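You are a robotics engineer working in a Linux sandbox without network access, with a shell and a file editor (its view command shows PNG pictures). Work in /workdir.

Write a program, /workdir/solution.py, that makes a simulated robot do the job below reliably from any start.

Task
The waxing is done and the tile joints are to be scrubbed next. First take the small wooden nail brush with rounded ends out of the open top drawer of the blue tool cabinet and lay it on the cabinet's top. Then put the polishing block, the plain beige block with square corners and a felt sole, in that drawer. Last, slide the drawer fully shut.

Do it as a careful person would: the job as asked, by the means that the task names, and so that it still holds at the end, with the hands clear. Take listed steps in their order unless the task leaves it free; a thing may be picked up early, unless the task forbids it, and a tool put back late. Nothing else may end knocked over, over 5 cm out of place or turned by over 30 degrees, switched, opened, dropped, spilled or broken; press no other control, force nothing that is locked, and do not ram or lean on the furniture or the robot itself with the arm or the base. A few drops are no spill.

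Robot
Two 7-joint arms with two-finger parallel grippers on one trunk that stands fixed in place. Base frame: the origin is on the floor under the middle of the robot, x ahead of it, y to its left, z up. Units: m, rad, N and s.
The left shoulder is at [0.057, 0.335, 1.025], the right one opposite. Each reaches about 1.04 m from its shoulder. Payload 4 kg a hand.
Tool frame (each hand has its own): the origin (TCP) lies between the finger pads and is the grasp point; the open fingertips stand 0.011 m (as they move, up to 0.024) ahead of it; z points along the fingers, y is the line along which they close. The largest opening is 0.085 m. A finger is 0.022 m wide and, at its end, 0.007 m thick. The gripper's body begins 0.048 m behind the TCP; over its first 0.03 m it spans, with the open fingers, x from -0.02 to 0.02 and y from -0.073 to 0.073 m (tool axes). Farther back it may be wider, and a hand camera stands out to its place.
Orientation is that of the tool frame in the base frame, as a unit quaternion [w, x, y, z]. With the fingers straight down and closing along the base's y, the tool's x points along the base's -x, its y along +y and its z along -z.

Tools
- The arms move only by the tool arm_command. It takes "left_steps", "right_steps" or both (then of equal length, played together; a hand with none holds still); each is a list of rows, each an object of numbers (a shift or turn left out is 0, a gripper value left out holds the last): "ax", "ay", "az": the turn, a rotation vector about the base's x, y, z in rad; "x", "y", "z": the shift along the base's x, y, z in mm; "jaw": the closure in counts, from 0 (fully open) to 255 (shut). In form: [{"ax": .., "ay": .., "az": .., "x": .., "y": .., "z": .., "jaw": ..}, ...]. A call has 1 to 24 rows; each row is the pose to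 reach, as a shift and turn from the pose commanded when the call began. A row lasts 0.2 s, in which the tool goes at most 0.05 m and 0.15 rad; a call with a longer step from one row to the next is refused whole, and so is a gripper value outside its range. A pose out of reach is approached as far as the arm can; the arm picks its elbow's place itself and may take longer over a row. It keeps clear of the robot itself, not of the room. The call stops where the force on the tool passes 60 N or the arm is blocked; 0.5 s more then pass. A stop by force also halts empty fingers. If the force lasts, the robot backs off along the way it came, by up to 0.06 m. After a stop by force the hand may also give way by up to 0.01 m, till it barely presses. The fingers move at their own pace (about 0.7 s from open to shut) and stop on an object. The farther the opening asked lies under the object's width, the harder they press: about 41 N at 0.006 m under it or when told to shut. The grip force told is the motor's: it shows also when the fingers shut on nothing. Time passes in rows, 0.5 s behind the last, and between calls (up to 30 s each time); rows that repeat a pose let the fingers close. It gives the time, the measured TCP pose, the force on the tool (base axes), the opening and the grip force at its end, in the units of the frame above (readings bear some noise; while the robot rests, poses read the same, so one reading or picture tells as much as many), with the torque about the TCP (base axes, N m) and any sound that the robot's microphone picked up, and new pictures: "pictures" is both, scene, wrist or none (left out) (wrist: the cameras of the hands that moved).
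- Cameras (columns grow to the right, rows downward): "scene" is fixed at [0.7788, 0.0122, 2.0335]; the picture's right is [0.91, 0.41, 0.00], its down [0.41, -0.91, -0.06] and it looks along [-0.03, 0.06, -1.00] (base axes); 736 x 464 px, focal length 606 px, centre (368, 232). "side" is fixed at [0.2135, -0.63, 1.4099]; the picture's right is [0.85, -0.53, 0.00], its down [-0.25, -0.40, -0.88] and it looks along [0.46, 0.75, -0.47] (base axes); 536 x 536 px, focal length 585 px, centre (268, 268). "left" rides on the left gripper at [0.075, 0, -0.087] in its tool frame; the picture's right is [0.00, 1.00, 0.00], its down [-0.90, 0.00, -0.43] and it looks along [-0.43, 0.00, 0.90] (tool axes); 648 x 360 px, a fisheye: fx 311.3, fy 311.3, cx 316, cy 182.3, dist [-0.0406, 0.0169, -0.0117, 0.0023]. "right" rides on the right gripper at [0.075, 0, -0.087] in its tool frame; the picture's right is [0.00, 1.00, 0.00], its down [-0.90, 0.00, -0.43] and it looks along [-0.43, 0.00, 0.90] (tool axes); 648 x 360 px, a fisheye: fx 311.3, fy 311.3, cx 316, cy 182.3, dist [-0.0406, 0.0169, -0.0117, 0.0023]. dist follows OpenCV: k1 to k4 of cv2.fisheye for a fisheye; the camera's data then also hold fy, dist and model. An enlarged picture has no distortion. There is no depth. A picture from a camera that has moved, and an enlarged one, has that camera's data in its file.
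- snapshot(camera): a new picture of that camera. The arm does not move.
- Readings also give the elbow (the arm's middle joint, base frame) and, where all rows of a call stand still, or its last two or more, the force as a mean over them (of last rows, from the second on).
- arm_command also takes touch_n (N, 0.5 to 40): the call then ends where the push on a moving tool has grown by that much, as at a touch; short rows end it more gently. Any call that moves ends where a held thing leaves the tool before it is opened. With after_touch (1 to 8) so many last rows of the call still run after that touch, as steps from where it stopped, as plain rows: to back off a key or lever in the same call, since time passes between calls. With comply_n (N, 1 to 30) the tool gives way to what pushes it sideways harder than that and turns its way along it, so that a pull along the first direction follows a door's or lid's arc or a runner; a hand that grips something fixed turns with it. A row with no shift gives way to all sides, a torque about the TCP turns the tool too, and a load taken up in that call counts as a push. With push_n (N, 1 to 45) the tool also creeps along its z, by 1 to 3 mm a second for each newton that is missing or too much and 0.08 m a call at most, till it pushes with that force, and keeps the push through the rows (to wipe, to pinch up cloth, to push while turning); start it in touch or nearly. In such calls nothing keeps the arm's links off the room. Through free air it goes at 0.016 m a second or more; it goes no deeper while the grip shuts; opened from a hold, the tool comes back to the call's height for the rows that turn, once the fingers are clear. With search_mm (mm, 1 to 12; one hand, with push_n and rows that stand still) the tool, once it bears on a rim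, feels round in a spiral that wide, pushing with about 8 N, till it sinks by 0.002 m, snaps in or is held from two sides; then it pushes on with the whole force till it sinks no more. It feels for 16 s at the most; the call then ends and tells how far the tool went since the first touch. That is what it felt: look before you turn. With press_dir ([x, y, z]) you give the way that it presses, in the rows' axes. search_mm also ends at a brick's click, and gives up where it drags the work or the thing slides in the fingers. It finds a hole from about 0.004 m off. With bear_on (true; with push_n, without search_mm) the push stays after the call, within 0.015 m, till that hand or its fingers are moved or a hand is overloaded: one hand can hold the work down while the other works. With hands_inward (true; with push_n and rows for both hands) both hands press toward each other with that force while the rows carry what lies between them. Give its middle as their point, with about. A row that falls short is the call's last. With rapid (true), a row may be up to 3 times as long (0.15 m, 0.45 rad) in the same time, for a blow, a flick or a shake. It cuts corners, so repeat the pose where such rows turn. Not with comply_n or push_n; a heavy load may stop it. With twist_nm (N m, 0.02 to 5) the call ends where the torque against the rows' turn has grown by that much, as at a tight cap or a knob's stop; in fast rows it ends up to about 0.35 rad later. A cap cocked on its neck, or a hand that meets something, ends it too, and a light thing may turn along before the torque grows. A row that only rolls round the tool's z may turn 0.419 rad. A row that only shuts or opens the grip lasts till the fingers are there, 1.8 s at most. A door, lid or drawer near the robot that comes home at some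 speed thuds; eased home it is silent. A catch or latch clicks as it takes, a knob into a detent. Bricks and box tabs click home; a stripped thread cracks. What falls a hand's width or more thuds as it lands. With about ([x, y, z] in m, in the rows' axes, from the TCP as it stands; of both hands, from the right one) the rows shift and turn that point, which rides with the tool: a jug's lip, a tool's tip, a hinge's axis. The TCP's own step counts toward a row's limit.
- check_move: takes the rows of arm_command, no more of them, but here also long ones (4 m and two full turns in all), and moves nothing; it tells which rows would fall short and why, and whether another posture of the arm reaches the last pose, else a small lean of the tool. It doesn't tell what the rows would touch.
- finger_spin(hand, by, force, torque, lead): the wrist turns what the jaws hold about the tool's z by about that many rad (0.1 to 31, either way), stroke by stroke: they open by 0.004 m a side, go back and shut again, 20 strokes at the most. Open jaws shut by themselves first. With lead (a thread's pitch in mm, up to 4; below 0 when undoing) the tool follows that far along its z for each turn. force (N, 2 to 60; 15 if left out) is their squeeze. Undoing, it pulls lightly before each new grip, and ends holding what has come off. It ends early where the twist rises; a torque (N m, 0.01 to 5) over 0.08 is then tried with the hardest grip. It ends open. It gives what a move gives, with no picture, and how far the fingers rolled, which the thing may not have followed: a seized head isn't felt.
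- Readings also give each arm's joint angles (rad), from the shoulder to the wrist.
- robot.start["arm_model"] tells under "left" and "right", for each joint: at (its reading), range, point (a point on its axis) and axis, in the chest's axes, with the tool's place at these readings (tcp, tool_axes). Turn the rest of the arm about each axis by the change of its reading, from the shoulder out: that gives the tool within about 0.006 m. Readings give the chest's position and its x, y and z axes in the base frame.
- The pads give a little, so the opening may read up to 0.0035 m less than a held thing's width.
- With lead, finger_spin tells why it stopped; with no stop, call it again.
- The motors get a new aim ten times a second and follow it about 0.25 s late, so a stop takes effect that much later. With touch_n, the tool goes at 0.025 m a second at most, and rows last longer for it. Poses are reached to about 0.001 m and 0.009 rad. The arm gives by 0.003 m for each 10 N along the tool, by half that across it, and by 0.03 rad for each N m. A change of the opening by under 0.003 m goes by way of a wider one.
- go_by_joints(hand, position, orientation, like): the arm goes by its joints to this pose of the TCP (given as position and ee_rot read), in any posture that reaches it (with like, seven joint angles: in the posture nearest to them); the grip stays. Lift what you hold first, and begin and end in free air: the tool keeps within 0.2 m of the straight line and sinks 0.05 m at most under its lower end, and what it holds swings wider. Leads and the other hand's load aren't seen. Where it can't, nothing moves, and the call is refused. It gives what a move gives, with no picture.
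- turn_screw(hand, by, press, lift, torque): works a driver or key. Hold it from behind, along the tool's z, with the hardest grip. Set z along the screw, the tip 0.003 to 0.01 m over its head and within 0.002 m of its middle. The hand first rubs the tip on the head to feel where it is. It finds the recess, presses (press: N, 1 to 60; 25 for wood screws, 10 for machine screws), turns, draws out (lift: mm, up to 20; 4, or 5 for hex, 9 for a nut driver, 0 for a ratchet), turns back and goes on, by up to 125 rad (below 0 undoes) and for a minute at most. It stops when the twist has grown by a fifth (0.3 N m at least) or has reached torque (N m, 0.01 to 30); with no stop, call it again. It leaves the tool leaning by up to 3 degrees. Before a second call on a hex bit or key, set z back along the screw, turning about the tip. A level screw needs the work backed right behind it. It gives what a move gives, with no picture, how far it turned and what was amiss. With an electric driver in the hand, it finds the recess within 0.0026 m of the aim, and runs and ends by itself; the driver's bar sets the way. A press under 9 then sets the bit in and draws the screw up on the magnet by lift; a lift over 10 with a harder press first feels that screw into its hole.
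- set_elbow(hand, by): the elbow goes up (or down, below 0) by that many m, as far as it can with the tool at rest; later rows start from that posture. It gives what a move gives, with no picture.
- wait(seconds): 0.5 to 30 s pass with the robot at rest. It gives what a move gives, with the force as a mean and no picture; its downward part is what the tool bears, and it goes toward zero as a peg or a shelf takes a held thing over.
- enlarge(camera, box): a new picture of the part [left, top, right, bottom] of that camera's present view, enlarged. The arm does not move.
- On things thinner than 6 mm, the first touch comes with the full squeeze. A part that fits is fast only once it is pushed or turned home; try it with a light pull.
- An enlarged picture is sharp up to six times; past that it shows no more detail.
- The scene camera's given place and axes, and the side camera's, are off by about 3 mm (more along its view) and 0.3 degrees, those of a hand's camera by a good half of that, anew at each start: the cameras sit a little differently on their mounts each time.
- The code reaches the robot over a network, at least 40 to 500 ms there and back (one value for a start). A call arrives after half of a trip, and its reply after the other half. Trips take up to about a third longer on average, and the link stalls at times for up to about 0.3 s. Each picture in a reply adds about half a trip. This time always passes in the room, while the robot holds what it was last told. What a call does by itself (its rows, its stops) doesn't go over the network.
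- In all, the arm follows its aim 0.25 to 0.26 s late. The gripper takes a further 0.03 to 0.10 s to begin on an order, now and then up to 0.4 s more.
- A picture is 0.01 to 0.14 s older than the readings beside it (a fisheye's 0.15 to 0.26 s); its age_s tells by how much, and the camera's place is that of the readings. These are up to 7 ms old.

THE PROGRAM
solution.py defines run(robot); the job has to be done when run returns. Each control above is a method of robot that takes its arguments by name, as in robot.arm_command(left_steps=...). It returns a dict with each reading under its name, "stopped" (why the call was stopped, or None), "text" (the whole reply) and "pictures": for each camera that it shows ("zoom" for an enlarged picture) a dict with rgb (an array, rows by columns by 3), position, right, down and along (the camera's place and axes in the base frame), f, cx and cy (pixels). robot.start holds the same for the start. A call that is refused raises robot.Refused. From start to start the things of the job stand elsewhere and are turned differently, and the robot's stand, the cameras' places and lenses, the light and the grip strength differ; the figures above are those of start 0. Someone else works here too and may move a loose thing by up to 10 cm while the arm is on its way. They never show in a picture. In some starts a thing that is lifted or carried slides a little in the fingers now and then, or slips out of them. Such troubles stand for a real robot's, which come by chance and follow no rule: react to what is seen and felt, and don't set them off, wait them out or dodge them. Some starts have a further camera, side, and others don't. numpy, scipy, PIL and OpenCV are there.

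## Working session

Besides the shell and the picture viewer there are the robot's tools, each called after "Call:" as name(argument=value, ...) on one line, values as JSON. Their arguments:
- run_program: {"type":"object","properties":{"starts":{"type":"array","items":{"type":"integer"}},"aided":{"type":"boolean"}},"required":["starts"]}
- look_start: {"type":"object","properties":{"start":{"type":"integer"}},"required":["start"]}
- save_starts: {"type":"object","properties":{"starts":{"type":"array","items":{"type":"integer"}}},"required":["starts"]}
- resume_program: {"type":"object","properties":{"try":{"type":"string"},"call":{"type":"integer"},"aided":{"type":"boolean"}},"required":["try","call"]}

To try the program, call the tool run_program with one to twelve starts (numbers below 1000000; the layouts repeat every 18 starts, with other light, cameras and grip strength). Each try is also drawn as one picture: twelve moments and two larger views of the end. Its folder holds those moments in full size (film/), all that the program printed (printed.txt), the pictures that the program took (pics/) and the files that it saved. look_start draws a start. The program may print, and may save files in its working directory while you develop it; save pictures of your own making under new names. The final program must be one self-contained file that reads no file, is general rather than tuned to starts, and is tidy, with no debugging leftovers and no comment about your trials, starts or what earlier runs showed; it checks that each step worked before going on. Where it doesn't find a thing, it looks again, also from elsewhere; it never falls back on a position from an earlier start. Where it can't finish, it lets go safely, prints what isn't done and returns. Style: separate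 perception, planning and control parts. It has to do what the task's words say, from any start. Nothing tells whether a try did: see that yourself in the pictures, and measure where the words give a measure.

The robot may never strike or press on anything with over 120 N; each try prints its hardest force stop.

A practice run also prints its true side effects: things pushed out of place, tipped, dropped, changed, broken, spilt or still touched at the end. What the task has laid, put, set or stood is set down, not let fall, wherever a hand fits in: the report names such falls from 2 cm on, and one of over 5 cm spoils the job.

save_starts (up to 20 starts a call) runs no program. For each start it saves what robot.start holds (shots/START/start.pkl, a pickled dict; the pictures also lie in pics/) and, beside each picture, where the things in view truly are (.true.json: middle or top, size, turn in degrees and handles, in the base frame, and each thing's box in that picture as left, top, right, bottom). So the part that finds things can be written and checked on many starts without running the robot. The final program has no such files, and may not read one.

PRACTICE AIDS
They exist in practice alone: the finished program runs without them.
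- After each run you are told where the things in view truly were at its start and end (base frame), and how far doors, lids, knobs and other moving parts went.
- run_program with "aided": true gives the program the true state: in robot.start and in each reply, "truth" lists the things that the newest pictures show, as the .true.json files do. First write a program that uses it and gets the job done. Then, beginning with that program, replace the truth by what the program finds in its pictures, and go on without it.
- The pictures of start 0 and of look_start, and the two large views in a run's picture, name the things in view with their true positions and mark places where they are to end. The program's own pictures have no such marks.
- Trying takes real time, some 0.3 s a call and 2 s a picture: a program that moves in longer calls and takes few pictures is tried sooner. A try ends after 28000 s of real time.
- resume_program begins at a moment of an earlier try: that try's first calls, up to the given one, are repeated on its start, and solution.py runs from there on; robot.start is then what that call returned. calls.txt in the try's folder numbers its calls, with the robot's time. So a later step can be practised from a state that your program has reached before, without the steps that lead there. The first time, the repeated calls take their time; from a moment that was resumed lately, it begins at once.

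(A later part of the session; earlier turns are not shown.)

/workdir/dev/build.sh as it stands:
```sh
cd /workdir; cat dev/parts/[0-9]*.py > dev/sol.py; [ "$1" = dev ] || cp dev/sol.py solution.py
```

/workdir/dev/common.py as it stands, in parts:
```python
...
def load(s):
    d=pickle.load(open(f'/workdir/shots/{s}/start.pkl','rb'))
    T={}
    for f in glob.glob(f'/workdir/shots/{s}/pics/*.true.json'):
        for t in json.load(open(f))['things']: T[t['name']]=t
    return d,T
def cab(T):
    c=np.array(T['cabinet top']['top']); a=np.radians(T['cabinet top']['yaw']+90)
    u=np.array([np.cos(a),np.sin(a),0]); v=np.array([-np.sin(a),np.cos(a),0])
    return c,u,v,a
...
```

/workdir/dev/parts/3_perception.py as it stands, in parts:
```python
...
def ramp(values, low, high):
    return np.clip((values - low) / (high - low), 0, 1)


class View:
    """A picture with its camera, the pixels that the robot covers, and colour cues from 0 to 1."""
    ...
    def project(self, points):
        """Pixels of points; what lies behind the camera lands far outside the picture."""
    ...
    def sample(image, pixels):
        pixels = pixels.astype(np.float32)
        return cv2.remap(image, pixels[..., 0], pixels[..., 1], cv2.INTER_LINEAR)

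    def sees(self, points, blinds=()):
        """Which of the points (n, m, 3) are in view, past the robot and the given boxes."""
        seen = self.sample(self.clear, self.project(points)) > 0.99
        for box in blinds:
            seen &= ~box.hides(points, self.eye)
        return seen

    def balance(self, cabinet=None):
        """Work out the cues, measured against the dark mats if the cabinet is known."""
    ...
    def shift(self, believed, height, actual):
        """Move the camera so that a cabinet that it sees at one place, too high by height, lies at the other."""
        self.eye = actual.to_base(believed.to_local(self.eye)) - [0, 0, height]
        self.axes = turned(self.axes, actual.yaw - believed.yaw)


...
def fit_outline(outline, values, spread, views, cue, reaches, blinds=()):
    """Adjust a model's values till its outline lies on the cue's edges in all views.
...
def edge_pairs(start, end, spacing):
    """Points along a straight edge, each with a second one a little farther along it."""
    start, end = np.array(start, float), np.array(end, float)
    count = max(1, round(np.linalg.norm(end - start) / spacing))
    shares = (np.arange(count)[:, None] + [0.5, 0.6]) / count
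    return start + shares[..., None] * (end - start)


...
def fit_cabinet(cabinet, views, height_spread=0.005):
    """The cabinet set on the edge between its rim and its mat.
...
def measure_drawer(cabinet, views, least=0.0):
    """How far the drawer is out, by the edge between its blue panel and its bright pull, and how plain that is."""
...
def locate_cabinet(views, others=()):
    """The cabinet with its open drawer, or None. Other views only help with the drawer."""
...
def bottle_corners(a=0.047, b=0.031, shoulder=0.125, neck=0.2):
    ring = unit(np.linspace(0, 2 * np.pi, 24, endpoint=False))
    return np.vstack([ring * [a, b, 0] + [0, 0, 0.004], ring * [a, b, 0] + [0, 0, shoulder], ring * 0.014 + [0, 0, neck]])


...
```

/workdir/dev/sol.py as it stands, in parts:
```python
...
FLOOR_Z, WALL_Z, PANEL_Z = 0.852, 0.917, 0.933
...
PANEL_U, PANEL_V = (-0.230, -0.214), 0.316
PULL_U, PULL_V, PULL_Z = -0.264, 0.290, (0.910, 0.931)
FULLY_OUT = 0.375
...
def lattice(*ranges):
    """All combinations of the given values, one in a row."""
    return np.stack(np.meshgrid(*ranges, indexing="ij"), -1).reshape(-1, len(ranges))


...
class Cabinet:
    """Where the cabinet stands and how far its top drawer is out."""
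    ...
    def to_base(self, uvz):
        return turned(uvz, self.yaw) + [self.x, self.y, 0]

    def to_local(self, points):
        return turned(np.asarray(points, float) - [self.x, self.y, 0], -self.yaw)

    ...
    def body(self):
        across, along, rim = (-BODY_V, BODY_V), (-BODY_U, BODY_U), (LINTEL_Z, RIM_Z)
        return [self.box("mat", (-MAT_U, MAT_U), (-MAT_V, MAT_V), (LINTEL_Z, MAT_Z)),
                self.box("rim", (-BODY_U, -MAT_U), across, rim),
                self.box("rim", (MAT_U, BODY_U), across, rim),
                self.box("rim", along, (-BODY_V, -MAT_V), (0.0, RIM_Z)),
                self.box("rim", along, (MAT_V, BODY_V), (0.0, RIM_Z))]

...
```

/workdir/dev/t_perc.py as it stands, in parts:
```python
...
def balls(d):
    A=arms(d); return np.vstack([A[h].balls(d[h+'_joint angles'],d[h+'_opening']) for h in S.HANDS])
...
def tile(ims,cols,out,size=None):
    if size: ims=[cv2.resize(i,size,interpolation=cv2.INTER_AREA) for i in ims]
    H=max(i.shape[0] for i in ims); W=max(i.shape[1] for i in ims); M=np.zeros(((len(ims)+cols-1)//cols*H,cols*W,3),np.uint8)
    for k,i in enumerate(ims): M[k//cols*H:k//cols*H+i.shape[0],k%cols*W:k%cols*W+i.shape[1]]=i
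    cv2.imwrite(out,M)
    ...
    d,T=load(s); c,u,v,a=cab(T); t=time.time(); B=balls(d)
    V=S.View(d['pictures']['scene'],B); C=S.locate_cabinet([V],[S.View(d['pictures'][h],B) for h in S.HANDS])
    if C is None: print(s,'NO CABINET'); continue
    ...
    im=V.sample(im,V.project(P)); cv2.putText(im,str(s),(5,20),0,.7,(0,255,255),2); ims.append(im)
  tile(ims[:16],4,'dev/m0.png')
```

```bash
cd /workdir; cat dev/parts/3_perception.py
```

```text
# ======================================================================================
# Perception
# ======================================================================================

CELL = 0.003
GRID_U, GRID_V = np.arange(-0.60, 0.24, CELL), np.arange(-0.345, 0.347, CELL)


def ramp(values, low, high):
    return np.clip((values - low) / (high - low), 0, 1)


class View:
    """A picture with its camera, the pixels that the robot covers, and colour cues from 0 to 1."""

    def __init__(self, picture, robot_balls=()):
        self.eye = np.array(picture["position"], float)
        self.axes = np.array([picture["right"], picture["down"], picture["along"]], float)
        self.focal = np.array([picture["f"], picture.get("fy", picture["f"])], float)
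        self.centre = np.array([picture["cx"], picture["cy"]], float) - 0.5
        self.fisheye = picture.get("model") == "fisheye"
        self.dist = np.array(picture.get("dist", ()), float).ravel()
        self.rgb = cv2.GaussianBlur(np.asarray(picture["rgb"], np.float32), (0, 0), 0.7)
        self.clear = self._uncovered(np.reshape(robot_balls, (-1, 4)))
        self.cues = {}
        self.balance()

    def project(self, points):
        """Pixels of points; what lies behind the camera lands far outside the picture."""
        local = (points - self.eye) @ self.axes.T
        depth = np.maximum(local[..., 2:], 1e-4)
        flat = local[..., :2] / depth
        if self.fisheye:
            radius = np.linalg.norm(flat, axis=-1, keepdims=True) + 1e-12
            angle = np.arctan(radius)
            flat = flat / radius * angle * np.polyval([*self.dist[::-1], 1], angle ** 2)
        elif self.dist.any():
            k1, k2, _, _, k3 = np.pad(self.dist, (0, 5))[:5]
            flat = flat * np.polyval([k3, k2, k1, 1], np.minimum((flat ** 2).sum(-1, keepdims=True), 1.5))
        return np.where(local[..., 2:] > 1e-4, np.clip(flat * self.focal + self.centre, -1e4, 1e4), -1e4)

    def _uncovered(self, balls):
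        clear = np.ones(self.rgb.shape[:2], np.uint8)
        if self.fisheye:
            rows, columns = np.indices(clear.shape)
            clear[np.hypot(columns - self.centre[0], rows - self.centre[1]) > 0.99 * self.focal[0]] = 0
        ring = unit(np.linspace(0, 2 * np.pi, 16, endpoint=False))[:, :2]
        for *middle, radius in balls:
            sight = middle - self.eye
            distance = np.linalg.norm(sight)
            if distance < 1.5 * radius or sight @ self.axes[2] < max(radius, 0.35 * distance):
                continue
            across = np.linalg.svd(sight[None])[2][1:]
            outline = self.project(middle + (1.15 * radius + 0.002 + 0.012 * distance) * ring @ across)
            cv2.fillConvexPoly(clear, cv2.convexHull(outline.astype(np.int32)), 0)
        return clear.astype(np.float32)

    @staticmethod
    def sample(image, pixels):
        pixels = pixels.astype(np.float32)
        return cv2.remap(image, pixels[..., 0], pixels[..., 1], cv2.INTER_LINEAR)

    def sees(self, points, blinds=()):
        """Which of the points (n, m, 3) are in view, past the robot and the given boxes."""
        seen = self.sample(self.clear, self.project(points)) > 0.99
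        for box in blinds:
            seen &= ~box.hides(points, self.eye)
        return seen

    def balance(self, cabinet=None):
        """Work out the cues, measured against the dark mats if the cabinet is known."""
        grey = np.full(3, 0.5 * np.median(self.rgb))
        if cabinet is not None:
            across = np.linspace(-0.28, 0.28, 40)
            spots = np.vstack([lattice(np.linspace(-0.2, 0.2, 30), across, [MAT_Z]),
                               lattice(np.linspace(INSIDE_U - cabinet.out + 0.03, -0.2, 10), across, [FLOOR_Z])])
            spots = cabinet.to_base(spots)[None]
            colours = self.sample(self.rgb, self.project(spots))[self.sees(spots)]
            if len(colours) > 20:
                ranked = colours[np.argsort(colours.sum(1))]
                grey = ranked[len(ranked) // 5:3 * len(ranked) // 5].mean(0)
        red, green, blue = np.moveaxis((self.rgb / np.maximum(grey, 5) + 0.2).astype(np.float32), -1, 0)
        light, reddish, yellowish = np.log(green / 1.2), np.log(red / green), np.log(green / blue)
        warm = reddish + yellowish
        lit = ramp(light, 0.25, 0.6)
        orange = ramp(reddish, 0.3, 0.45) * ramp(yellowish, 0.3, 0.5)
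        self.cues = {
            "blue": ramp(-warm, 0.15, 0.45),
            "blue edge": np.clip((blue - red) / 1.2, -0.2, 1),
            "dark": ramp(-light, -0.75, -0.45) * ramp(-np.abs(warm), -0.35, -0.2),
            "wood": lit * ramp(warm, 0.12, 0.24) * ramp(-reddish, -0.5, -0.38),
            "wood edge": np.clip((red - blue) / 1.2 + 0.25 * (green - 1.2), -0.2, 1.6) / 1.2,
            "yellow": ramp(light, 0.6, 0.9) * ramp(yellowish - reddish, 0.18, 0.3),
            "red": ramp(reddish - yellowish, 0.3, 0.5) * ramp(reddish, 0.3, 0.5),
            "white": ramp(light, 0.7, 1.0) * ramp(-np.abs(warm), -0.25, -0.15),
            "bottle": np.maximum(ramp(light, 0.5, 0.8) * ramp(-np.abs(warm), -0.3, -0.2), orange),
            "light": light}

    def shift(self, believed, height, actual):
        """Move the camera so that a cabinet that it sees at one place, too high by height, lies at the other."""
        self.eye = actual.to_base(believed.to_local(self.eye)) - [0, 0, height]
        self.axes = turned(self.axes, actual.yaw - believed.yaw)


# ---- fitting outlines to edges ---------------------------------------------------------

def find_edges(view, cue, pixels, normals, reach):
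    """For each pixel, how far along its normal the cue falls off, and by how much."""
    steps = np.arange(-np.ceil(reach.max()) - 3, np.ceil(reach.max()) + 3.1, 0.5)
    line = pixels[:, None] + steps[:, None] * normals[:, None]
    profile, clear = view.sample(view.cues[cue], line), view.sample(view.clear, line) > 0.99
    drop = (profile[:, :-6] - profile[:, 6:]) * (clear[:, :-6] & clear[:, 6:])
    steps = steps[3:-3]
    nearness = np.exp(-0.7 * (steps / reach[:, None]) ** 2) * (np.abs(steps) <= reach[:, None])
    best = np.argmax(drop * nearness, 1)
    strength = drop[np.arange(len(best)), best]
    peak = np.maximum(drop - 0.5 * strength[:, None], 0) * (np.abs(steps - steps[best, None]) <= 2.5)
    return (peak * steps).sum(1) / (peak.sum(1) + 1e-9), strength


def fit_outline(outline, values, spread, views, cue, reaches, blinds=()):
    """Adjust a model's values till its outline lies on the cue's edges in all views.

    outline(values, view) gives points (n, 2, 3) in the model's frame, each on an edge and
    a little farther along it with the cue on the right, and a function that places them
    for any values. spread is how far each value is trusted. Gives the values, the share of
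    the visible outline that lies on an edge, and the share of the outline that is visible.
    """
    first, values, spread = np.array(values, float), np.array(values, float), np.array(spread, float)
    matched = visible = 0.0
    for reach in reaches:
        rows, misses, weights, hits, shares = [], [], [], [], [0.0]
        for view in views:
            pairs, place = outline(values, view)
            seen = view.sees(place(values, pairs), blinds).all(1)
            shares.append(seen.mean())
            if seen.sum() < 4:
                continue
            pairs = pairs[seen]
            points = place(values, pairs)
            pixels = view.project(points)
            along = pixels[:, 1] - pixels[:, 0]
            normals = along[:, ::-1] * [1, -1] / (np.linalg.norm(along, axis=1, keepdims=True) + 1e-9)
            grain = np.linalg.norm(points[:, 0] - view.eye, axis=1) / view.focal[0]
            offsets, strength = find_edges(view, cue, pixels[:, 0], normals, np.maximum(reach / grain, 1.5))
            moved = [view.project(place(values + step, pairs[:, 0])) - pixels[:, 0] for step in np.diag(0.01 * spread)]
            rows.append(100 * np.einsum("kni,ni->nk", moved, normals) * grain[:, None])
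            misses.append(offsets * grain)
            weights.append(ramp(strength, 0.08, 0.35))
            hits.append((strength > 0.12) & (np.abs(offsets * grain) < 0.0015 + 0.7 * grain))
        if not rows:
            return values, 0.0, 0.0
        rows, misses, weights = np.vstack(rows), np.concatenate(misses), np.concatenate(weights)
        matched, visible, step = np.concatenate(hits).mean(), max(shares), np.zeros(len(values))
        for _ in range(4):
            trust = weights / (1 + ((misses - rows @ step) / (0.35 * reach)) ** 2) / 0.004 ** 2
            step = np.linalg.solve((rows.T * trust) @ rows + np.eye(len(values)),
                                   (rows.T * trust) @ misses + (first - values) / spread)
        values = values + step * spread
    return values, matched, visible


def edge_pairs(start, end, spacing):
    """Points along a straight edge, each with a second one a little farther along it."""
    start, end = np.array(start, float), np.array(end, float)
    count = max(1, round(np.linalg.norm(end - start) / spacing))
    shares = (np.arange(count)[:, None] + [0.5, 0.6]) / count
    return start + shares[..., None] * (end - start)


def by_place(values, points):
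    return turned(points, values[2]) + [values[0], values[1], values[3]]


# ---- the cabinet -----------------------------------------------------------------------

def guess_cabinets(view):
    """The rough place of a dark rectangle of the cabinet's size with a blue rim, facing either way."""
    cell = 0.008
    xs, ys = np.arange(-0.6, 1.7, cell), np.arange(-1.5, 1.5, cell)
    ground = lattice(xs, ys, [MAT_Z + 0.006]).reshape(len(xs), len(ys), 3)
    u, v = np.meshgrid(*[np.arange(-54, 55) * cell] * 2, indexing="ij")
    view.balance()
    pixels, seen = view.project(ground), view.sees(ground)
    blue = cv2.dilate(view.sample(view.cues["blue"], pixels) * seen, np.ones((2, 2)))
    dark = (2 * view.sample(view.cues["dark"], pixels) - 1) * seen
    found = []
    for yaw in np.radians(np.arange(0, 180, 2.5)):
        gap = outline_distance(u * np.cos(yaw) + v * np.sin(yaw), v * np.cos(yaw) - u * np.sin(yaw),
                               (BODY_U - 0.005, BODY_V - 0.005), 0.0)
        rim, band, inside = (mask.astype(np.float32) / mask.sum() for mask in (
            np.abs(gap) < 0.007, np.abs(gap + 0.03) < 0.012, gap < -0.02))
        score = cv2.filter2D(blue, -1, rim - band) + 0.4 * cv2.filter2D(dark, -1, inside)
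        i, j = np.unravel_index(score.argmax(), score.shape)
        found.append((score[i, j], xs[i], ys[j], yaw))
    _, x, y, yaw = max(found)
    return [Cabinet(x, y, wrap(yaw + flip), 0.0) for flip in (0, np.pi)]


def fit_cabinet(cabinet, views, height_spread=0.005):
    """The cabinet set on the edge between its rim and its mat.

    Also gives how much too high it seems, how well it fits and how much of the edge is seen.
    """
    def outline(values, view):
        eye = Cabinet(*values[:3], 0.0).to_local(view.eye)
        corners = np.array([(-MAT_U, -MAT_V), (MAT_U, -MAT_V), (MAT_U, MAT_V), (-MAT_U, MAT_V)])
        pairs = []
        for start, end in zip(corners, np.roll(corners, -1, 0)):
            middle = (start + end) / 2
            z = MAT_Z if eye[:2] @ middle < middle @ middle else RIM_Z
            pairs.append(edge_pairs([*start, z], [*end, z], 0.008)[2:-2])
        return np.vstack(pairs), by_place

    values, matched, visible = fit_outline(outline, [cabinet.x, cabinet.y, cabinet.yaw, 0.0],
                                           [0.02, 0.02, 0.05, height_spread], views, "blue edge",
                                           (0.02, 0.012, 0.006, 0.004, 0.003))
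    return Cabinet(*values[:3], cabinet.out), values[3], matched, visible


def measure_drawer(cabinet, views, least=0.0):
    """How far the drawer is out, by the edge between its blue panel and its bright pull, and how plain that is."""
    outs = np.arange(least - 0.01, FULLY_OUT + 0.01, 0.001)
    scores, counts = np.zeros(len(outs)), np.zeros(len(outs))

    def strip(view, u):
        points = lattice(u - outs, np.linspace(-0.27, 0.27, 40), [PANEL_Z - 0.001]).reshape(len(outs), -1, 3)
        points = cabinet.to_base(points)
        pixels = view.project(points)
        return (view.sample(view.cues["blue"], pixels), view.sample(view.cues["light"], pixels),
                view.sees(points, cabinet.body()))

    for view, depth in itertools.product(views, (0.002, 0.005, 0.008)):
        blue, panel, seen = strip(view, PANEL_U[0] + depth)
        _, pull, also = strip(view, PANEL_U[0] - 2 * depth)
        scores += ((0.3 + 0.7 * blue) * ramp(pull - panel, 0.1, 0.7) * (seen & also)).sum(1)
        counts += (seen & also).sum(1)
    scores /= np.maximum(counts, 40)
    edge = edge_pairs([PANEL_U[0], -0.27, PANEL_Z - 0.002], [PANEL_U[0], 0.27, PANEL_Z - 0.002], 0.01)

    def outline(_, __):
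        return edge, lambda values, points: cabinet.to_base(points - [values[0], 0, 0])

    values, _, _ = fit_outline(outline, [outs[scores.argmax()]], [0.02], views, "light",
                               (0.022, 0.012, 0.005), cabinet.body())
    return max(0.0, values[0]), scores.max()


def drawer_darkness(cabinet, views):
    """The share of the open drawer's floor that looks dark."""
    plan = plan_view(cabinet, views, "dark", FLOOR_Z, cabinet.body() + cabinet.drawer()[1:])
    floor = plan[region(cabinet, FLOOR_Z, 0.01) & (plan != 0)]
    return (floor > 0).mean() if len(floor) > 100 else 0.0


def locate_cabinet(views, others=()):
    """The cabinet with its open drawer, or None. Other views only help with the drawer."""
    best, best_score = None, 0.2
    for view in views:
        for guess in guess_cabinets(view):
            for each in (*views, *others):
                each.balance(guess)
            cabinet, _, matched, visible = fit_cabinet(guess, [view])
            out, plain = measure_drawer(cabinet, [*views, *others], least=0.1)
            cabinet = replace(cabinet, out=out)
            score = matched * min(1, visible / 0.4) * min(1, plain / 0.3) * drawer_darkness(cabinet, [*views, *others])
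            if score > best_score:
                best, best_score = cabinet, score
    return best


# ---- things on the top and in the drawer -----------------------------------------------

def plan_view(cabinet, views, cue, z, blinds=()):
    """A cue on the cabinet's grid at one height: 1 where it shows, -1 where not, 0 where unseen."""
    points = cabinet.to_base(lattice(GRID_U, GRID_V, [z]).reshape(len(GRID_U), -1, 3))
    total, count = np.zeros(points.shape[:2], np.float32), np.zeros(points.shape[:2], np.float32)
    for view in views:
        seen = view.sees(points, blinds)
        total += (2 * view.sample(view.cues[cue], view.project(points)) - 1) * seen
        count += seen
    return total / np.maximum(count, 1)


def region(cabinet, z, inset):
    """The grid cells over the mat, or over the drawer's floor, according to the height."""
    u, v = GRID_U[:, None], GRID_V[None]
    if z > LINTEL_Z:
        return (np.abs(u) < MAT_U - inset) & (np.abs(v) < MAT_V - inset)
    return (u > INSIDE_U - cabinet.out + inset) & (u < -0.1) & (np.abs(v) < INSIDE_V - inset)


def match_footprint(cabinet, plan, allowed, half, radius, count=1, fringe=0.5):
    """The best places (score, x, y, yaw) for a footprint that is filled by a cue and has none round it."""
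    cells = int((np.hypot(*half) + 0.012) / CELL) + 1
    u, v = np.meshgrid(*[np.arange(-cells, cells + 1) * CELL] * 2, indexing="ij")
    yaws = np.arange(0, np.pi, 0.004 / half[0]) if radius < half[0] else np.zeros(1)
    best, best_yaw = np.full(plan.shape, -9.0, np.float32), np.zeros(plan.shape)
    for yaw in yaws:
        gap = outline_distance(u * np.cos(yaw) + v * np.sin(yaw), v * np.cos(yaw) - u * np.sin(yaw), half, radius)
        inside, ring = gap < 0, (gap > 0.001) & (gap < 0.011)
        kernel = (inside / inside.sum() - fringe * ring / ring.sum()) / (1 + fringe)
        score = cv2.filter2D(plan, -1, kernel.astype(np.float32), borderType=cv2.BORDER_CONSTANT)
        best_yaw[score > best] = yaw
        best = np.maximum(best, score)
    best[~allowed] = -9
    found = []
    for _ in range(count):
        i, j = np.unravel_index(best.argmax(), best.shape)
        x, y, _ = cabinet.to_base([GRID_U[i], GRID_V[j], 0])
        found.append((best[i, j], x, y, cabinet.yaw + best_yaw[i, j]))
        best[np.hypot(GRID_U[:, None] - GRID_U[i], GRID_V[None] - GRID_V[j]) < 0.03] = -9
    return found


def wood_corners(rest):
    """Points whose hull is the wooden part of a thing, in the thing's frame."""
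    bevel = rest.bevel
    half = np.array([rest.size[0], np.ptp(rest.wood_y)]) / 2
    low, high = rest.wood_z
    corners = []
    for z, inset in ((low, bevel), (low + bevel, 0), (high - bevel, 0), (high, bevel)):
        for angle in np.radians([0, 30, 60, 90]):
            x, y = half - rest.radius + (rest.radius - inset) * unit(angle)[:2]
            corners += [(a * x, b * y + np.mean(rest.wood_y), z) for a in (-1, 1) for b in (-1, 1)]
    return np.array(corners)


def silhouette(corners, place):
    """The outline function, for fit_outline, of the hull of some corners."""
    def outline(values, view):
        pixels = view.project(place(values, corners)).astype(np.float32)
        hull = corners[cv2.convexHull(pixels, returnPoints=False).ravel()]
        hull = np.vstack([hull, hull[:1]])
        run = np.concatenate([[0], np.cumsum(np.linalg.norm(np.diff(hull, axis=0), axis=1))])
        at = (np.arange(90)[:, None] + [0.3, 0.6]) / 90 * run[-1]
        return np.stack([np.interp(at, run, hull[:, k]) for k in range(3)], -1), place
    return outline


def fit_thing(thing, views, blinds, reaches=(0.012, 0.009, 0.006, 0.004, 0.003, 0.002)):
    """The thing set on its outline in the views; its quality tells how well it fits."""
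    values, matched, visible = fit_outline(silhouette(wood_corners(thing.rest), by_place),
                                           [thing.x, thing.y, thing.yaw, thing.z], [0.02, 0.02, 0.4, 0.0003],
                                           views, "wood edge", reaches, blinds)
    return replace(thing, x=values[0], y=values[1], yaw=values[2], quality=matched * min(1, visible / 0.55))


def search_thing(kind, cabinet, views, heights=(FLOOR_Z, MAT_Z)):
    """The best fit for a brush or a block in the drawer or on the top, or None."""
    best = None
    for z in heights:
        blinds = cabinet.body() + cabinet.drawer()[1:] if z < LINTEL_Z else []
        for rest in kind.rests:
            plan = plan_view(cabinet, views, "wood", z + rest.wood_z[1], blinds)
            half = (rest.size[0] / 2, np.ptp(rest.wood_y) / 2)
            for score, x, y, yaw in match_footprint(cabinet, plan, region(cabinet, z, 0.008), half, rest.radius, 3):
                if score > 0.2:
                    thing = fit_thing(Thing(kind, rest, x, y, z, yaw), views, blinds)
                    if best is None or thing.quality > best.quality:
                        best = thing
    return best


@dataclass(frozen=True)
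class Clutter:
    """Something else that stands on the top: the cue that shows it, and the room that it takes."""
    name: str
    cue: str
    levels: tuple
    seen_half: tuple
    half: tuple
    height: float
    round: bool = False
    margin: float = 0.0

    def plan(self, cabinet, views):
        return np.mean([plan_view(cabinet, views, self.cue, MAT_Z + level) for level in self.levels], 0)

    def box(self, x, y, yaw):
        return Box(self.name, x, y, yaw, self.half, (MAT_Z, MAT_Z + self.height),
                   min(self.half) if self.round else 0.004, self.margin)


CLUTTER = (
    Clutter("card", "white", (0.0,), (0.063, 0.038), (0.064, 0.039), 0.001),
    Clutter("tin", "yellow", (0.027,), (0.052, 0.052), (0.056, 0.056), 0.030, round=True),
    Clutter("hand brush", "red", (0.066,), (0.140, 0.016), (0.144, 0.024), 0.078, margin=0.004),
    Clutter("ink pad", "blue", (0.012,), (0.047, 0.029), (0.056, 0.110), 0.017),
    Clutter("bottle", "bottle", (0.01, 0.04, 0.07, 0.10, 0.13), (0.033, 0.033), (0.050, 0.034), 0.275,
            round=True, margin=0.008),
    Clutter("stamp", "wood", (0.02, 0.03), (0.030, 0.015), (0.034, 0.020), 0.080, margin=0.002))


def bottle_corners(a=0.047, b=0.031, shoulder=0.125, neck=0.2):
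    ring = unit(np.linspace(0, 2 * np.pi, 24, endpoint=False))
    return np.vstack([ring * [a, b, 0] + [0, 0, 0.004], ring * [a, b, 0] + [0, 0, shoulder], ring * 0.014 + [0, 0, neck]])


def fit_bottle(x, y, views):
    """The place and turn of the spray bottle, whose slanting silhouette blurs its rough place."""
    outline = silhouette(bottle_corners(), by_place)
    fits = []
    for yaw, (dx, dy, _) in zip(np.arange(8) * np.pi / 4, 0.02 * unit(np.arange(8) * 2.4)):
        values, matched, _ = fit_outline(outline, [x + dx, y + dy, yaw, MAT_Z], [0.04, 0.04, 0.6, 0.0003], views,
                                         "light", (0.04, 0.03, 0.02, 0.012, 0.008, 0.005, 0.004))
        fits.append((matched, *values[:3]))
    return max(fits)[1:]


def find_clutter(cabinet, views, known, things):
    """The other things on the top, by name. What is out of sight stays where it was last seen."""
    found = {}
    cells = cabinet.to_base(lattice(GRID_U, GRID_V, [MAT_Z]).reshape(len(GRID_U), -1, 3))
    for item in CLUTTER:
        plan, allowed = item.plan(cabinet, views), region(cabinet, MAT_Z, 0.8 * item.seen_half[1])
        for box in [*found.values(), *(thing.box() for thing in things if thing.z > LINTEL_Z)]:
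            if box.name != "ink pad":
                allowed &= box.level_distance(cells) > 0.01
        radius = min(item.seen_half) if item.round else 0.004
        (score, *place), = match_footprint(cabinet, plan, allowed, item.seen_half, radius)
        before = known.get(item.name)
        if before is not None:
            there = plan[outline_distance(*before.local(cells)[:2], item.seen_half, radius) < 0]
            if score < 0.45 or ((there == 0).mean() > 0.15 and there.mean() > -0.15):
                found[item.name] = before
                continue
        if score > 0.25:
            found[item.name] = item.box(*(fit_bottle(*place[:2], views) if item.name == "bottle" else place))
    return found
```

```bash
cd /workdir; python - <<'E'
import re
p='dev/parts/3_perception.py'; s=open(p).read()
s=s.replace("edge = edge_pairs([PANEL_U[0], -0.27, PANEL_Z - 0.002], [PANEL_U[0], 0.27, PANEL_Z - 0.002], 0.01)","edge = edge_pairs([PANEL_U[0], 0.27, PANEL_Z - 0.002], [PANEL_U[0], -0.27, PANEL_Z - 0.002], 0.01)")
s=s.replace("def bottle_corners(a=0.047, b=0.031, shoulder=0.125, neck=0.2):","def bottle_corners(a=0.056, b=0.031, shoulder=0.11, neck=0.205):")
s=s.replace("(0.033, 0.033), (0.050, 0.034), 0.275","(0.033, 0.033), (0.060, 0.034), 0.275")
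open(p,'w').write(s)
E
sh dev/build.sh dev; python dev/t_perc.py $(seq 0 17) 30; python -c "
import sys; sys.path.insert(0,'dev')
from common import *
for s in range(18):
    d,T=load(s); c,u,v,a=cab(T)
    print(s,[(n,np.round([(np.array(t.get('centre',t.get('top')))-c)@u,(np.array(t.get('centre',t.get('top')))-c)@v],3).tolist(),round((t.get('yaw',0)-np.degrees(a)+90)%180-90)) for n,t in T.items() if 'bottle' in n or 'nail' in n or 'felt' in n])
print(T.keys())
"
```

```text
   0 cab  -4.3   3.2 -0.12 m1.00 dz6 v0.96 out 0.248 0.249 0.87 | -0.1 -0.2 -0.0 q1.00 |  0.8 -0.5  0.8 q1.00 bottle [131.4 -52. ] -49 6 2.3s
   1 cab  -3.6  -3.2 -0.27 m0.94 dz6 v1.00 out 0.234 0.249 0.82 | -0.8  1.0  0.5 q1.00 |  0.8  0.1  0.5 q1.00 bottle [110.3  11.3] 88 6 2.3s
   2 cab  -3.5   2.6 -0.00 m0.95 dz1 v1.00 out 0.233 0.234 0.88 | -1.0 -0.9  1.7 q1.00 |  0.7 -1.6 -0.8 q1.00 bottle [180.1 -23.8] -81 6 2.4s
   3 cab  -1.6   1.2 -0.04 m1.00 dz6 v0.63 out 0.233 0.234 0.87 | -0.0 -0.3  2.8 q1.00 |  0.2 -0.5  0.8 q1.00 5 2.4s
   4 cab  -7.4   0.9  0.10 m1.00 dz4 v0.69 out 0.229 0.235 0.83 | -0.6 -0.0  1.3 q1.00 |  0.6 -0.8  0.1 q1.00 bottle [ 80.6 -24.3] 84 6 2.3s
   5 cab   2.5  -3.3  0.19 m1.00 dz3 v1.00 out 0.236 0.233 0.75 |  0.8  0.0  0.1 q1.00 |  0.9 -4.2  5.4 q0.71 bottle [ 115.8 -105.4] 86 6 2.3s
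   6 cab   5.6   4.0 -0.35 m1.00 dz5 v0.89 out 0.246 0.247 1.00 |  0.6  0.3  1.7 q1.00 | -0.1  0.3  0.3 q1.00 bottle [109.7 -74.6] -88 6 2.4s
   7 cab  -0.8  -3.3  0.23 m0.94 dz4 v0.85 out 0.236 0.248 0.76 | -0.1 -0.3 -0.2 q1.00 |  0.6 -0.1  0.6 q1.00 bottle [173.1 -22.8] -84 6 2.4s
   8 cab   1.7   0.6 -0.07 m0.94 dz6 v1.00 out 0.235 0.235 0.85 | -0.4 -0.9  1.6 q1.00 | -0.6 -2.7  0.1 q0.97 bottle [174.7 -28.6] 83 6 2.3s
   9 cab  -4.8   0.7 -0.41 m0.95 dz1 v1.00 out 0.232 0.233 0.86 | -1.2 -1.0  0.5 q1.00 | -1.1 -0.5  0.9 q1.00 bottle [175.7 -23. ] -87 6 2.4s
  10 cab  -3.1   0.9 -0.19 m1.00 dz1 v1.00 out 0.233 0.234 0.74 | -4.3  0.2 -1.3 q1.00 | -2.1 -0.7  0.3 q0.84 bottle [ 118.6 -112. ] -63 6 2.5s
  11 cab   4.6   4.2  0.30 m0.99 dz3 v0.88 out 0.242 0.248 0.72 |  0.7 -0.4 -0.3 q1.00 |  0.7 -0.3 -0.6 q0.91 bottle [111.5 -99.2] -87 6 2.4s
  12 cab  -1.9  -2.9 -0.15 m1.00 dz3 v0.70 out 0.233 0.233 0.99 |  0.6 -0.7  0.7 q1.00 |  0.8  0.6  1.2 q1.00 bottle [ 83.4 -20.8] -89 6 2.5s
  13 cab  -0.0   0.9  0.28 m0.94 dz0 v1.00 out 0.236 0.233 0.84 |  0.1 -0.9 -0.5 q0.99 |  0.0 -5.8 -1.6 q0.80 bottle [168.2 -19.3] 89 6 2.5s
  14 cab  -3.2  -9.1 -0.04 m0.94 dz1 v1.00 out 0.234 0.234 0.76 | -0.3 -0.3 -0.7 q1.00 |  0.4  0.2  0.2 q1.00 bottle [110.6  28.6] 88 6 2.6s
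  15 cab   6.5  -1.5 -0.23 m0.95 dz-2 v1.00 out 0.250 0.248 0.98 | -0.8  0.5 -0.1 q1.00 | -0.2  0.3 -0.6 q1.00 bottle [111.5 -84.6] 87 6 2.4s
  16 cab   0.4   2.0  0.10 m0.99 dz8 v0.92 out 0.251 0.249 0.98 |  1.0  0.1 -0.3 q1.00 |  1.0  0.1 -0.2 q1.00 bottle [66.5 -5.4] -82 6 2.5s
  17 cab  -1.3  -0.2 -0.11 m0.94 dz3 v0.94 out 0.234 0.234 0.76 | -0.2  0.1  0.1 q1.00 | -0.1 -0.4  1.4 q0.99 bottle [173.3 -22.8] -82 6 2.4s
  30 cab  -0.0  -7.3 -0.01 m1.00 dz8 v0.72 out 0.235 0.236 0.79 | -0.2  0.1  0.0 q1.00 |  0.6 -0.9  0.6 q1.00 bottle [-157.1  183.7] -63 6 2.5s
0 [('nail brush', [-0.293, -0.092], -17), ('felt polishing block', [-0.07, -0.131], 75)]
1 [('nail brush', [-0.333, 0.129], -38), ('felt polishing block', [-0.015, -0.11], 64)]
2 [('nail brush', [-0.407, -0.13], -29), ('felt polishing block', [-0.074, -0.161], -51)]
3 [('nail brush', [-0.285, -0.019], 82), ('felt polishing block', [-0.157, -0.17], 4)]
4 [('nail brush', [-0.37, 0.131], 87), ('felt polishing block', [-0.115, -0.089], 2)]
5 [('nail brush', [-0.387, 0.126], 49), ('felt polishing block', [0.011, -0.107], 52)]
6 [('nail brush', [-0.411, 0.178], 54), ('felt polishing block', [-0.101, -0.179], 4)]
7 [('nail brush', [-0.274, -0.181], 8), ('felt polishing block', [-0.136, -0.166], 51)]
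8 [('nail brush', [-0.338, -0.172], -12), ('felt polishing block', [-0.11, -0.142], 67)]
9 [('nail brush', [-0.401, -0.157], 5), ('felt polishing block', [-0.186, 0.012], -82)]
10 [('nail brush', [-0.389, -0.175], -77), ('felt polishing block', [-0.181, -0.163], 64)]
11 [('nail brush', [-0.342, -0.123], 58), ('felt polishing block', [-0.048, -0.162], 3)]
12 [('nail brush', [-0.316, 0.11], -80), ('felt polishing block', [-0.08, -0.171], -84)]
13 [('nail brush', [-0.32, -0.16], -61), ('felt polishing block', [-0.186, -0.064], -75)]
14 [('nail brush', [-0.3, 0.202], -35), ('felt polishing block', [0.026, -0.081], 3)]
15 [('nail brush', [-0.357, 0.087], 52), ('felt polishing block', [-0.042, -0.159], 5)]
16 [('nail brush', [-0.268, -0.133], -23), ('felt polishing block', [-0.003, -0.162], -70)]
17 [('nail brush', [-0.28, -0.015], 39), ('felt polishing block', [0.16, -0.161], -62)]
dict_keys(['nail brush', 'cabinet top', 'felt polishing block', 'top cabinet drawer inside', 'top cabinet drawer', 'paste wax tin', 'hand brush'])
```

View /workdir/start0/pics/000_side.png

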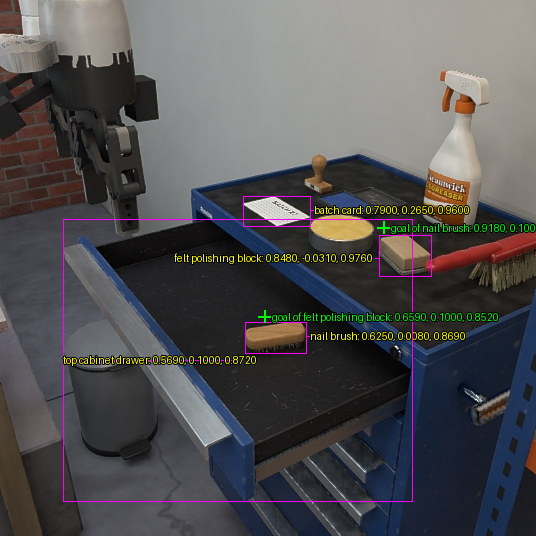

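```bash
cd /workdir; cat > dev/t_front.py <<'E'
from t_perc import *
ims=[]
for s in range(18):
    d,T=load(s); c,u,v,a=cab(T); B=balls(d)
    V=S.View(d['pictures']['scene'],B); C=S.locate_cabinet([V],[S.View(d['pictures'][h],B) for h in S.HANDS])
    V.balance(C); C,dz,m,vis=S.fit_cabinet(C,[V])
    true=S.Cabinet(c[0],c[1],a,.25); V.shift(C,dz,true)
    us=np.arange(-.54,-.42,.0008)
    P=true.to_base(S.lattice(us,np.arange(-.34,.34,.0016),[.932]).reshape(len(us),-1,3))
    im=V.sample(d['pictures']['scene']['rgb'][:,:,::-1].copy(),V.project(P))
    for uu in (-.514,-.48,-.464):
        k=int((uu+.54)/.0008); im[k,:25]=(0,255,0); im[k,-25:]=(0,255,0)
    cv2.putText(im,f'{s} eye u={true.to_local(V.eye)[0]:.2f}',(30,140),0,.5,(0,255,255),1); ims.append(im)
tile(ims,3,'dev/m0.png')
E
python dev/t_front.py
```

```text
(no output)
```

View /workdir/dev/m0.png

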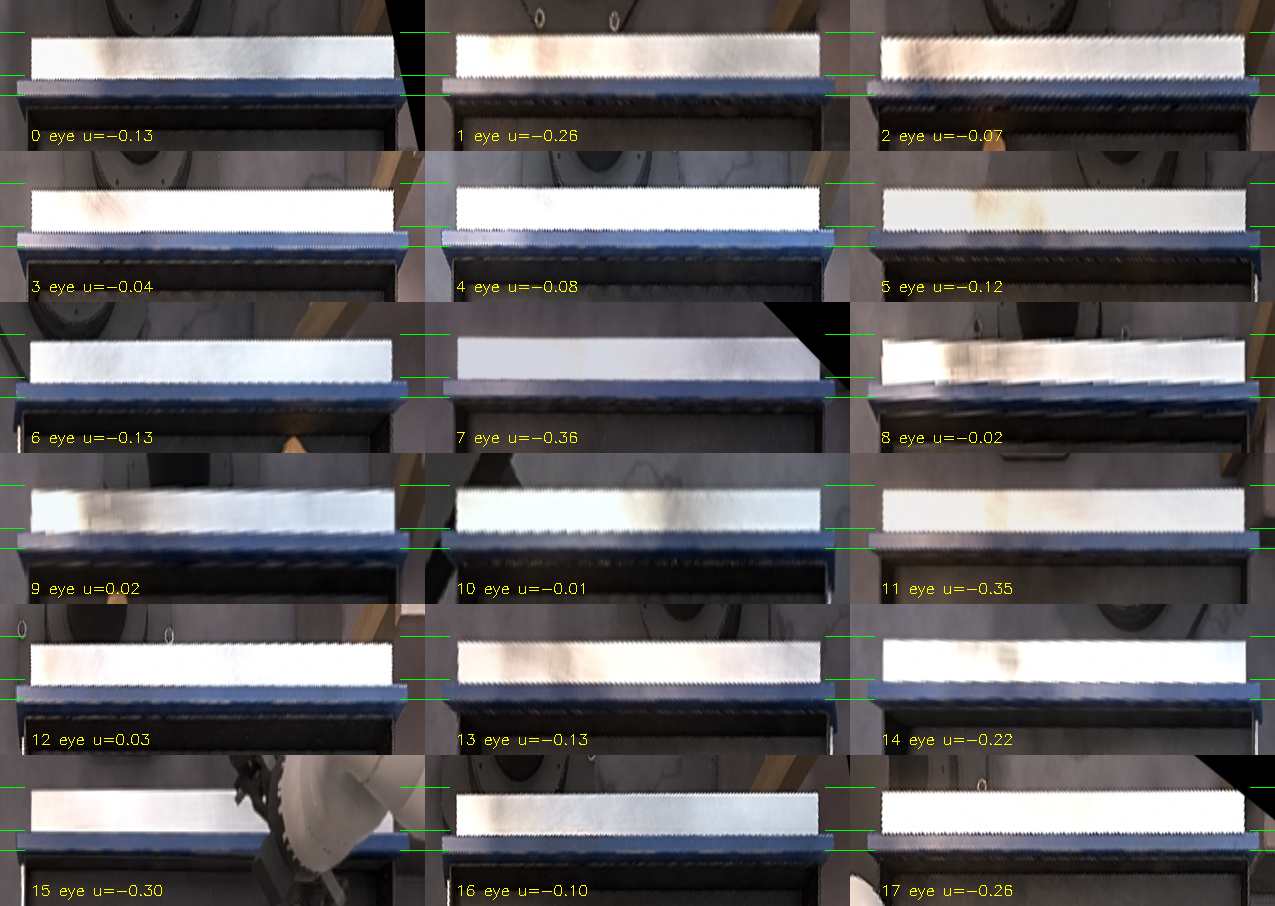

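```bash
cd /workdir; python - <<'E'
p='dev/parts/3_perception.py'; s=open(p).read()
a=s.index("def measure_drawer"); b=s.index("def drawer_darkness")
s=s[:a]+'''def measure_drawer(cabinet, views, least=0.0):
    """How far the drawer is out, by its bright pull beside its blue panel, and how plain that is."""
    outs = np.arange(least - 0.01, FULLY_OUT + 0.01, 0.001)
    scores, counts = np.zeros(len(outs)), np.zeros(len(outs))

    def strip(view, u):
        points = lattice(u - outs, np.linspace(-0.27, 0.27, 40), [PULL_Z[1]]).reshape(len(outs), -1, 3)
        points = cabinet.to_base(points)
        pixels = view.project(points)
        return (view.sample(view.cues["blue"], pixels), view.sample(view.cues["bright"], pixels),
                view.sees(points, cabinet.body()))

    for view, depth in itertools.product(views, (0.002, 0.005, 0.008)):
        blue, panel, seen = strip(view, PANEL_U[0] + depth)
        _, pull, also = strip(view, PANEL_U[0] - 2 * depth)
        scores += ((0.3 + 0.7 * blue) * ramp(pull - panel, 0.05, 0.4) * (seen & also)).sum(1)
        counts += (seen & also).sum(1)
    scores /= np.maximum(counts, 40)
    edge = edge_pairs([PANEL_U[0], 0.27, PULL_Z[1]], [PANEL_U[0], -0.27, PULL_Z[1]], 0.01)

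    def outline(_, __):
        return edge, lambda values, points: cabinet.to_base(points - [values[0], 0, 0])

    values, _, _ = fit_outline(outline, [outs[scores.argmax()]], [0.01], views, "bright", (0.008, 0.004),
                               cabinet.body())
    return max(0.0, values[0]), scores.max()


'''+s[b:]
s=s.replace('''            "light": light}''','''            "bright": np.clip(0.25 * (red - 1.2), 0, 1.2),
            "light": light}''')
open(p,'w').write(s)
E
sh dev/build.sh dev; python dev/t_perc.py | cut -c1-75
```

```text
   0 cab  -4.3   3.2 -0.12 m1.00 dz6 v0.96 out 0.248 0.250 0.89 | -0.1 -0.2
   1 cab  -3.6  -3.2 -0.27 m0.94 dz6 v1.00 out 0.248 0.250 0.84 | -0.8  1.0
   2 cab  -3.5   2.7 -0.00 m0.95 dz1 v1.00 out 0.246 0.248 0.90 | -1.1 -0.9
   3 cab  -1.6   1.2 -0.04 m1.00 dz6 v0.63 out 0.248 0.249 0.88 | -0.0 -0.3
   4 cab  -7.4   0.9  0.10 m1.00 dz4 v0.69 out 0.244 0.249 0.81 | -0.6 -0.0
   5 cab   2.5  -3.3  0.19 m1.00 dz3 v1.00 out 0.250 0.248 0.77 |  0.8  0.0
   6 cab   5.6   4.0 -0.35 m1.00 dz5 v0.89 out 0.254 0.248 1.00 |  0.6  0.3
   7 cab  -0.8  -3.3  0.23 m0.94 dz4 v0.85 out 0.249 0.249 0.78 | -0.1 -0.3
   8 cab   1.7   0.6 -0.07 m0.94 dz6 v1.00 out 0.250 0.249 0.84 | -0.4 -0.9
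   9 cab  -4.8   0.7 -0.41 m0.95 dz1 v1.00 out 0.247 0.248 0.87 | -1.2 -1.1
  10 cab  -3.1   0.9 -0.19 m1.00 dz1 v1.00 out 0.247 0.248 0.74 | -4.3  0.1
  11 cab   4.6   4.2  0.30 m0.99 dz3 v0.88 out 0.255 0.248 0.75 |  0.7 -0.4
  12 cab  -1.9  -2.9 -0.15 m1.00 dz3 v0.70 out 0.248 0.247 0.98 |  0.7 -0.8
  13 cab   0.0   0.9  0.28 m0.94 dz0 v1.00 out 0.248 0.248 0.85 |  0.1 -0.9
  14 cab  -3.2  -9.1 -0.04 m0.94 dz1 v1.00 out 0.248 0.248 0.82 | -0.3 -0.3
  15 cab   6.5  -1.5 -0.23 m0.95 dz-2 v1.00 out 0.250 0.248 0.98 | -0.8  0.
  16 cab   0.4   2.0  0.10 m0.99 dz8 v0.92 out 0.250 0.249 0.98 |  1.0  0.1
  17 cab  -1.3  -0.2 -0.11 m0.94 dz3 v0.94 out 0.249 0.249 0.79 | -0.3  0.1
  18 cab   3.4  -1.8  0.03 m1.00 dz1 v0.69 out 0.249 0.246 0.90 |  0.5 -0.1
  19 cab   5.5  -5.0  0.29 m1.00 dz3 v1.00 out 0.254 0.248 0.80 | -1.0  0.3
  20 cab  -0.7   1.2  0.12 m0.98 dz3 v0.81 out 0.249 0.248 0.89 | -0.1  0.0
  21 cab  -4.3  -0.6  0.05 m0.95 dz-5 v1.00 out 0.246 0.247 0.75 | -0.6 -0.
  22 cab  -0.9  -0.0 -0.02 m1.00 dz8 v1.00 out 0.249 0.249 0.80 | -0.7 -0.3
  23 cab  -4.5  -2.3  0.15 m1.00 dz-0 v0.83 out 0.246 0.248 0.79 | -0.7  1.
  24 cab   2.9   0.0 -0.04 m1.00 dz-4 v1.00 out 0.251 0.244 0.79 | -0.1  0.
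  25 cab  -7.6  -3.8 -0.15 m0.92 dz1 v0.88 out 0.245 0.249 1.00 | -0.3 -0.1
  26 cab  -1.9   4.0  0.00 m0.96 dz5 v0.98 out 0.248 0.249 0.98 | -0.2 -0.1
  27 cab   5.4   6.0 -0.09 m0.74 dz3 v1.00 out 0.254 0.249 1.00 | -0.4 -1.5
  28 cab   5.3   1.0  0.13 m1.00 dz-3 v1.00 out 0.251 0.245 0.77 | -1.8 -0.
  29 cab  -1.4   1.1 -0.05 m1.00 dz0 v0.70 out 0.246 0.245 0.95 |  0.4  0.1
  30 cab  -0.0  -7.3 -0.01 m1.00 dz8 v0.72 out 0.250 0.250 0.81 | -0.2  0.1
  31 cab   0.9  -3.4  0.13 m0.95 dz5 v1.00 out 0.248 0.249 0.88 |  0.1 -0.6
  32 cab   7.1   5.5  0.18 m1.00 dz-2 v1.00 out 0.255 0.247 0.79 | -1.1 -0.
  33 cab  -7.1  -1.9  0.22 m1.00 dz-1 v0.80 out 0.246 0.248 0.78 | -0.4  0.
  34 cab   3.2   3.1  0.16 m0.98 dz1 v0.75 out 0.251 0.246 0.97 |  1.6 -0.1
  35 cab  -1.3   3.0  0.25 m0.94 dz5 v0.90 out 0.249 0.250 0.76 | -0.6  0.2
 100 cab   4.6  -3.4  0.08 m1.00 dz0 v1.00 out 0.252 0.247 0.86 | -2.1 -0.4
 101 cab  -4.5  -2.0  0.14 m0.97 dz1 v0.88 out 0.248 0.248 0.77 | -0.7  0.2
 102 cab   6.4   1.1  0.15 m1.00 dz-0 v1.00 out 0.253 0.248 0.71 | -0.7  0.
 103 cab   0.3   1.9  0.06 m0.95 dz1 v1.00 out 0.248 0.248 0.93 |  0.2 -0.2
 104 cab   0.5  -0.4 -0.29 m0.92 dz-1 v1.00 out 0.248 0.247 0.85 |  0.3 -0.
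 105 cab -11.0  -2.6  0.16 m1.00 dz10 v0.75 out 0.239 0.251 0.87 | -1.1 -0.
 106 cab   1.8  -0.2  0.07 m1.00 dz1 v0.96 out 0.247 0.246 0.97 |  1.0 -0.1
 107 cab   5.2  -6.3 -0.21 m0.94 dz0 v0.91 out 0.256 0.248 0.71 | -0.9 -0.1
 108 cab   4.5   1.4  0.02 m0.94 dz-4 v1.00 out 0.254 0.247 0.75 |  0.1 -1.
 109 cab  -2.8  -3.9 -0.22 m1.00 dz3 v1.00 out 0.248 0.248 0.85 | -1.0  0.2
 110 cab  -0.4  -5.7 -0.06 m1.00 dz4 v1.00 out 0.248 0.248 0.73 | -1.3 -1.8
 111 cab  -2.1 -14.9 -0.10 m0.96 dz-3 v1.00 out 0.247 0.247 0.75 | -1.4 -0.
 112 cab   0.3  -7.5  0.04 m1.00 dz4 v0.94 out 0.249 0.249 0.92 | -0.7  1.5
 113 cab   0.4   5.7 -0.12 m1.00 dz-1 v1.00 out 0.248 0.248 0.78 | -1.8 -0.
 114 cab  -6.5   1.4  0.21 m1.00 dz3 v0.96 out 0.243 0.249 0.83 | -1.1  0.5
 115 cab  -0.9   2.6  0.10 m0.95 dz-1 v1.00 out 0.249 0.249 0.64 | -1.5 -2.
 116 cab  -3.9   0.3 -0.44 m1.00 dz-1 v1.00 out 0.245 0.245 0.76 | -0.9 -0.
 117 cab   3.7   1.2  0.36 m0.95 dz1 v1.00 out 0.249 0.248 0.83 |  0.5 -1.1
```

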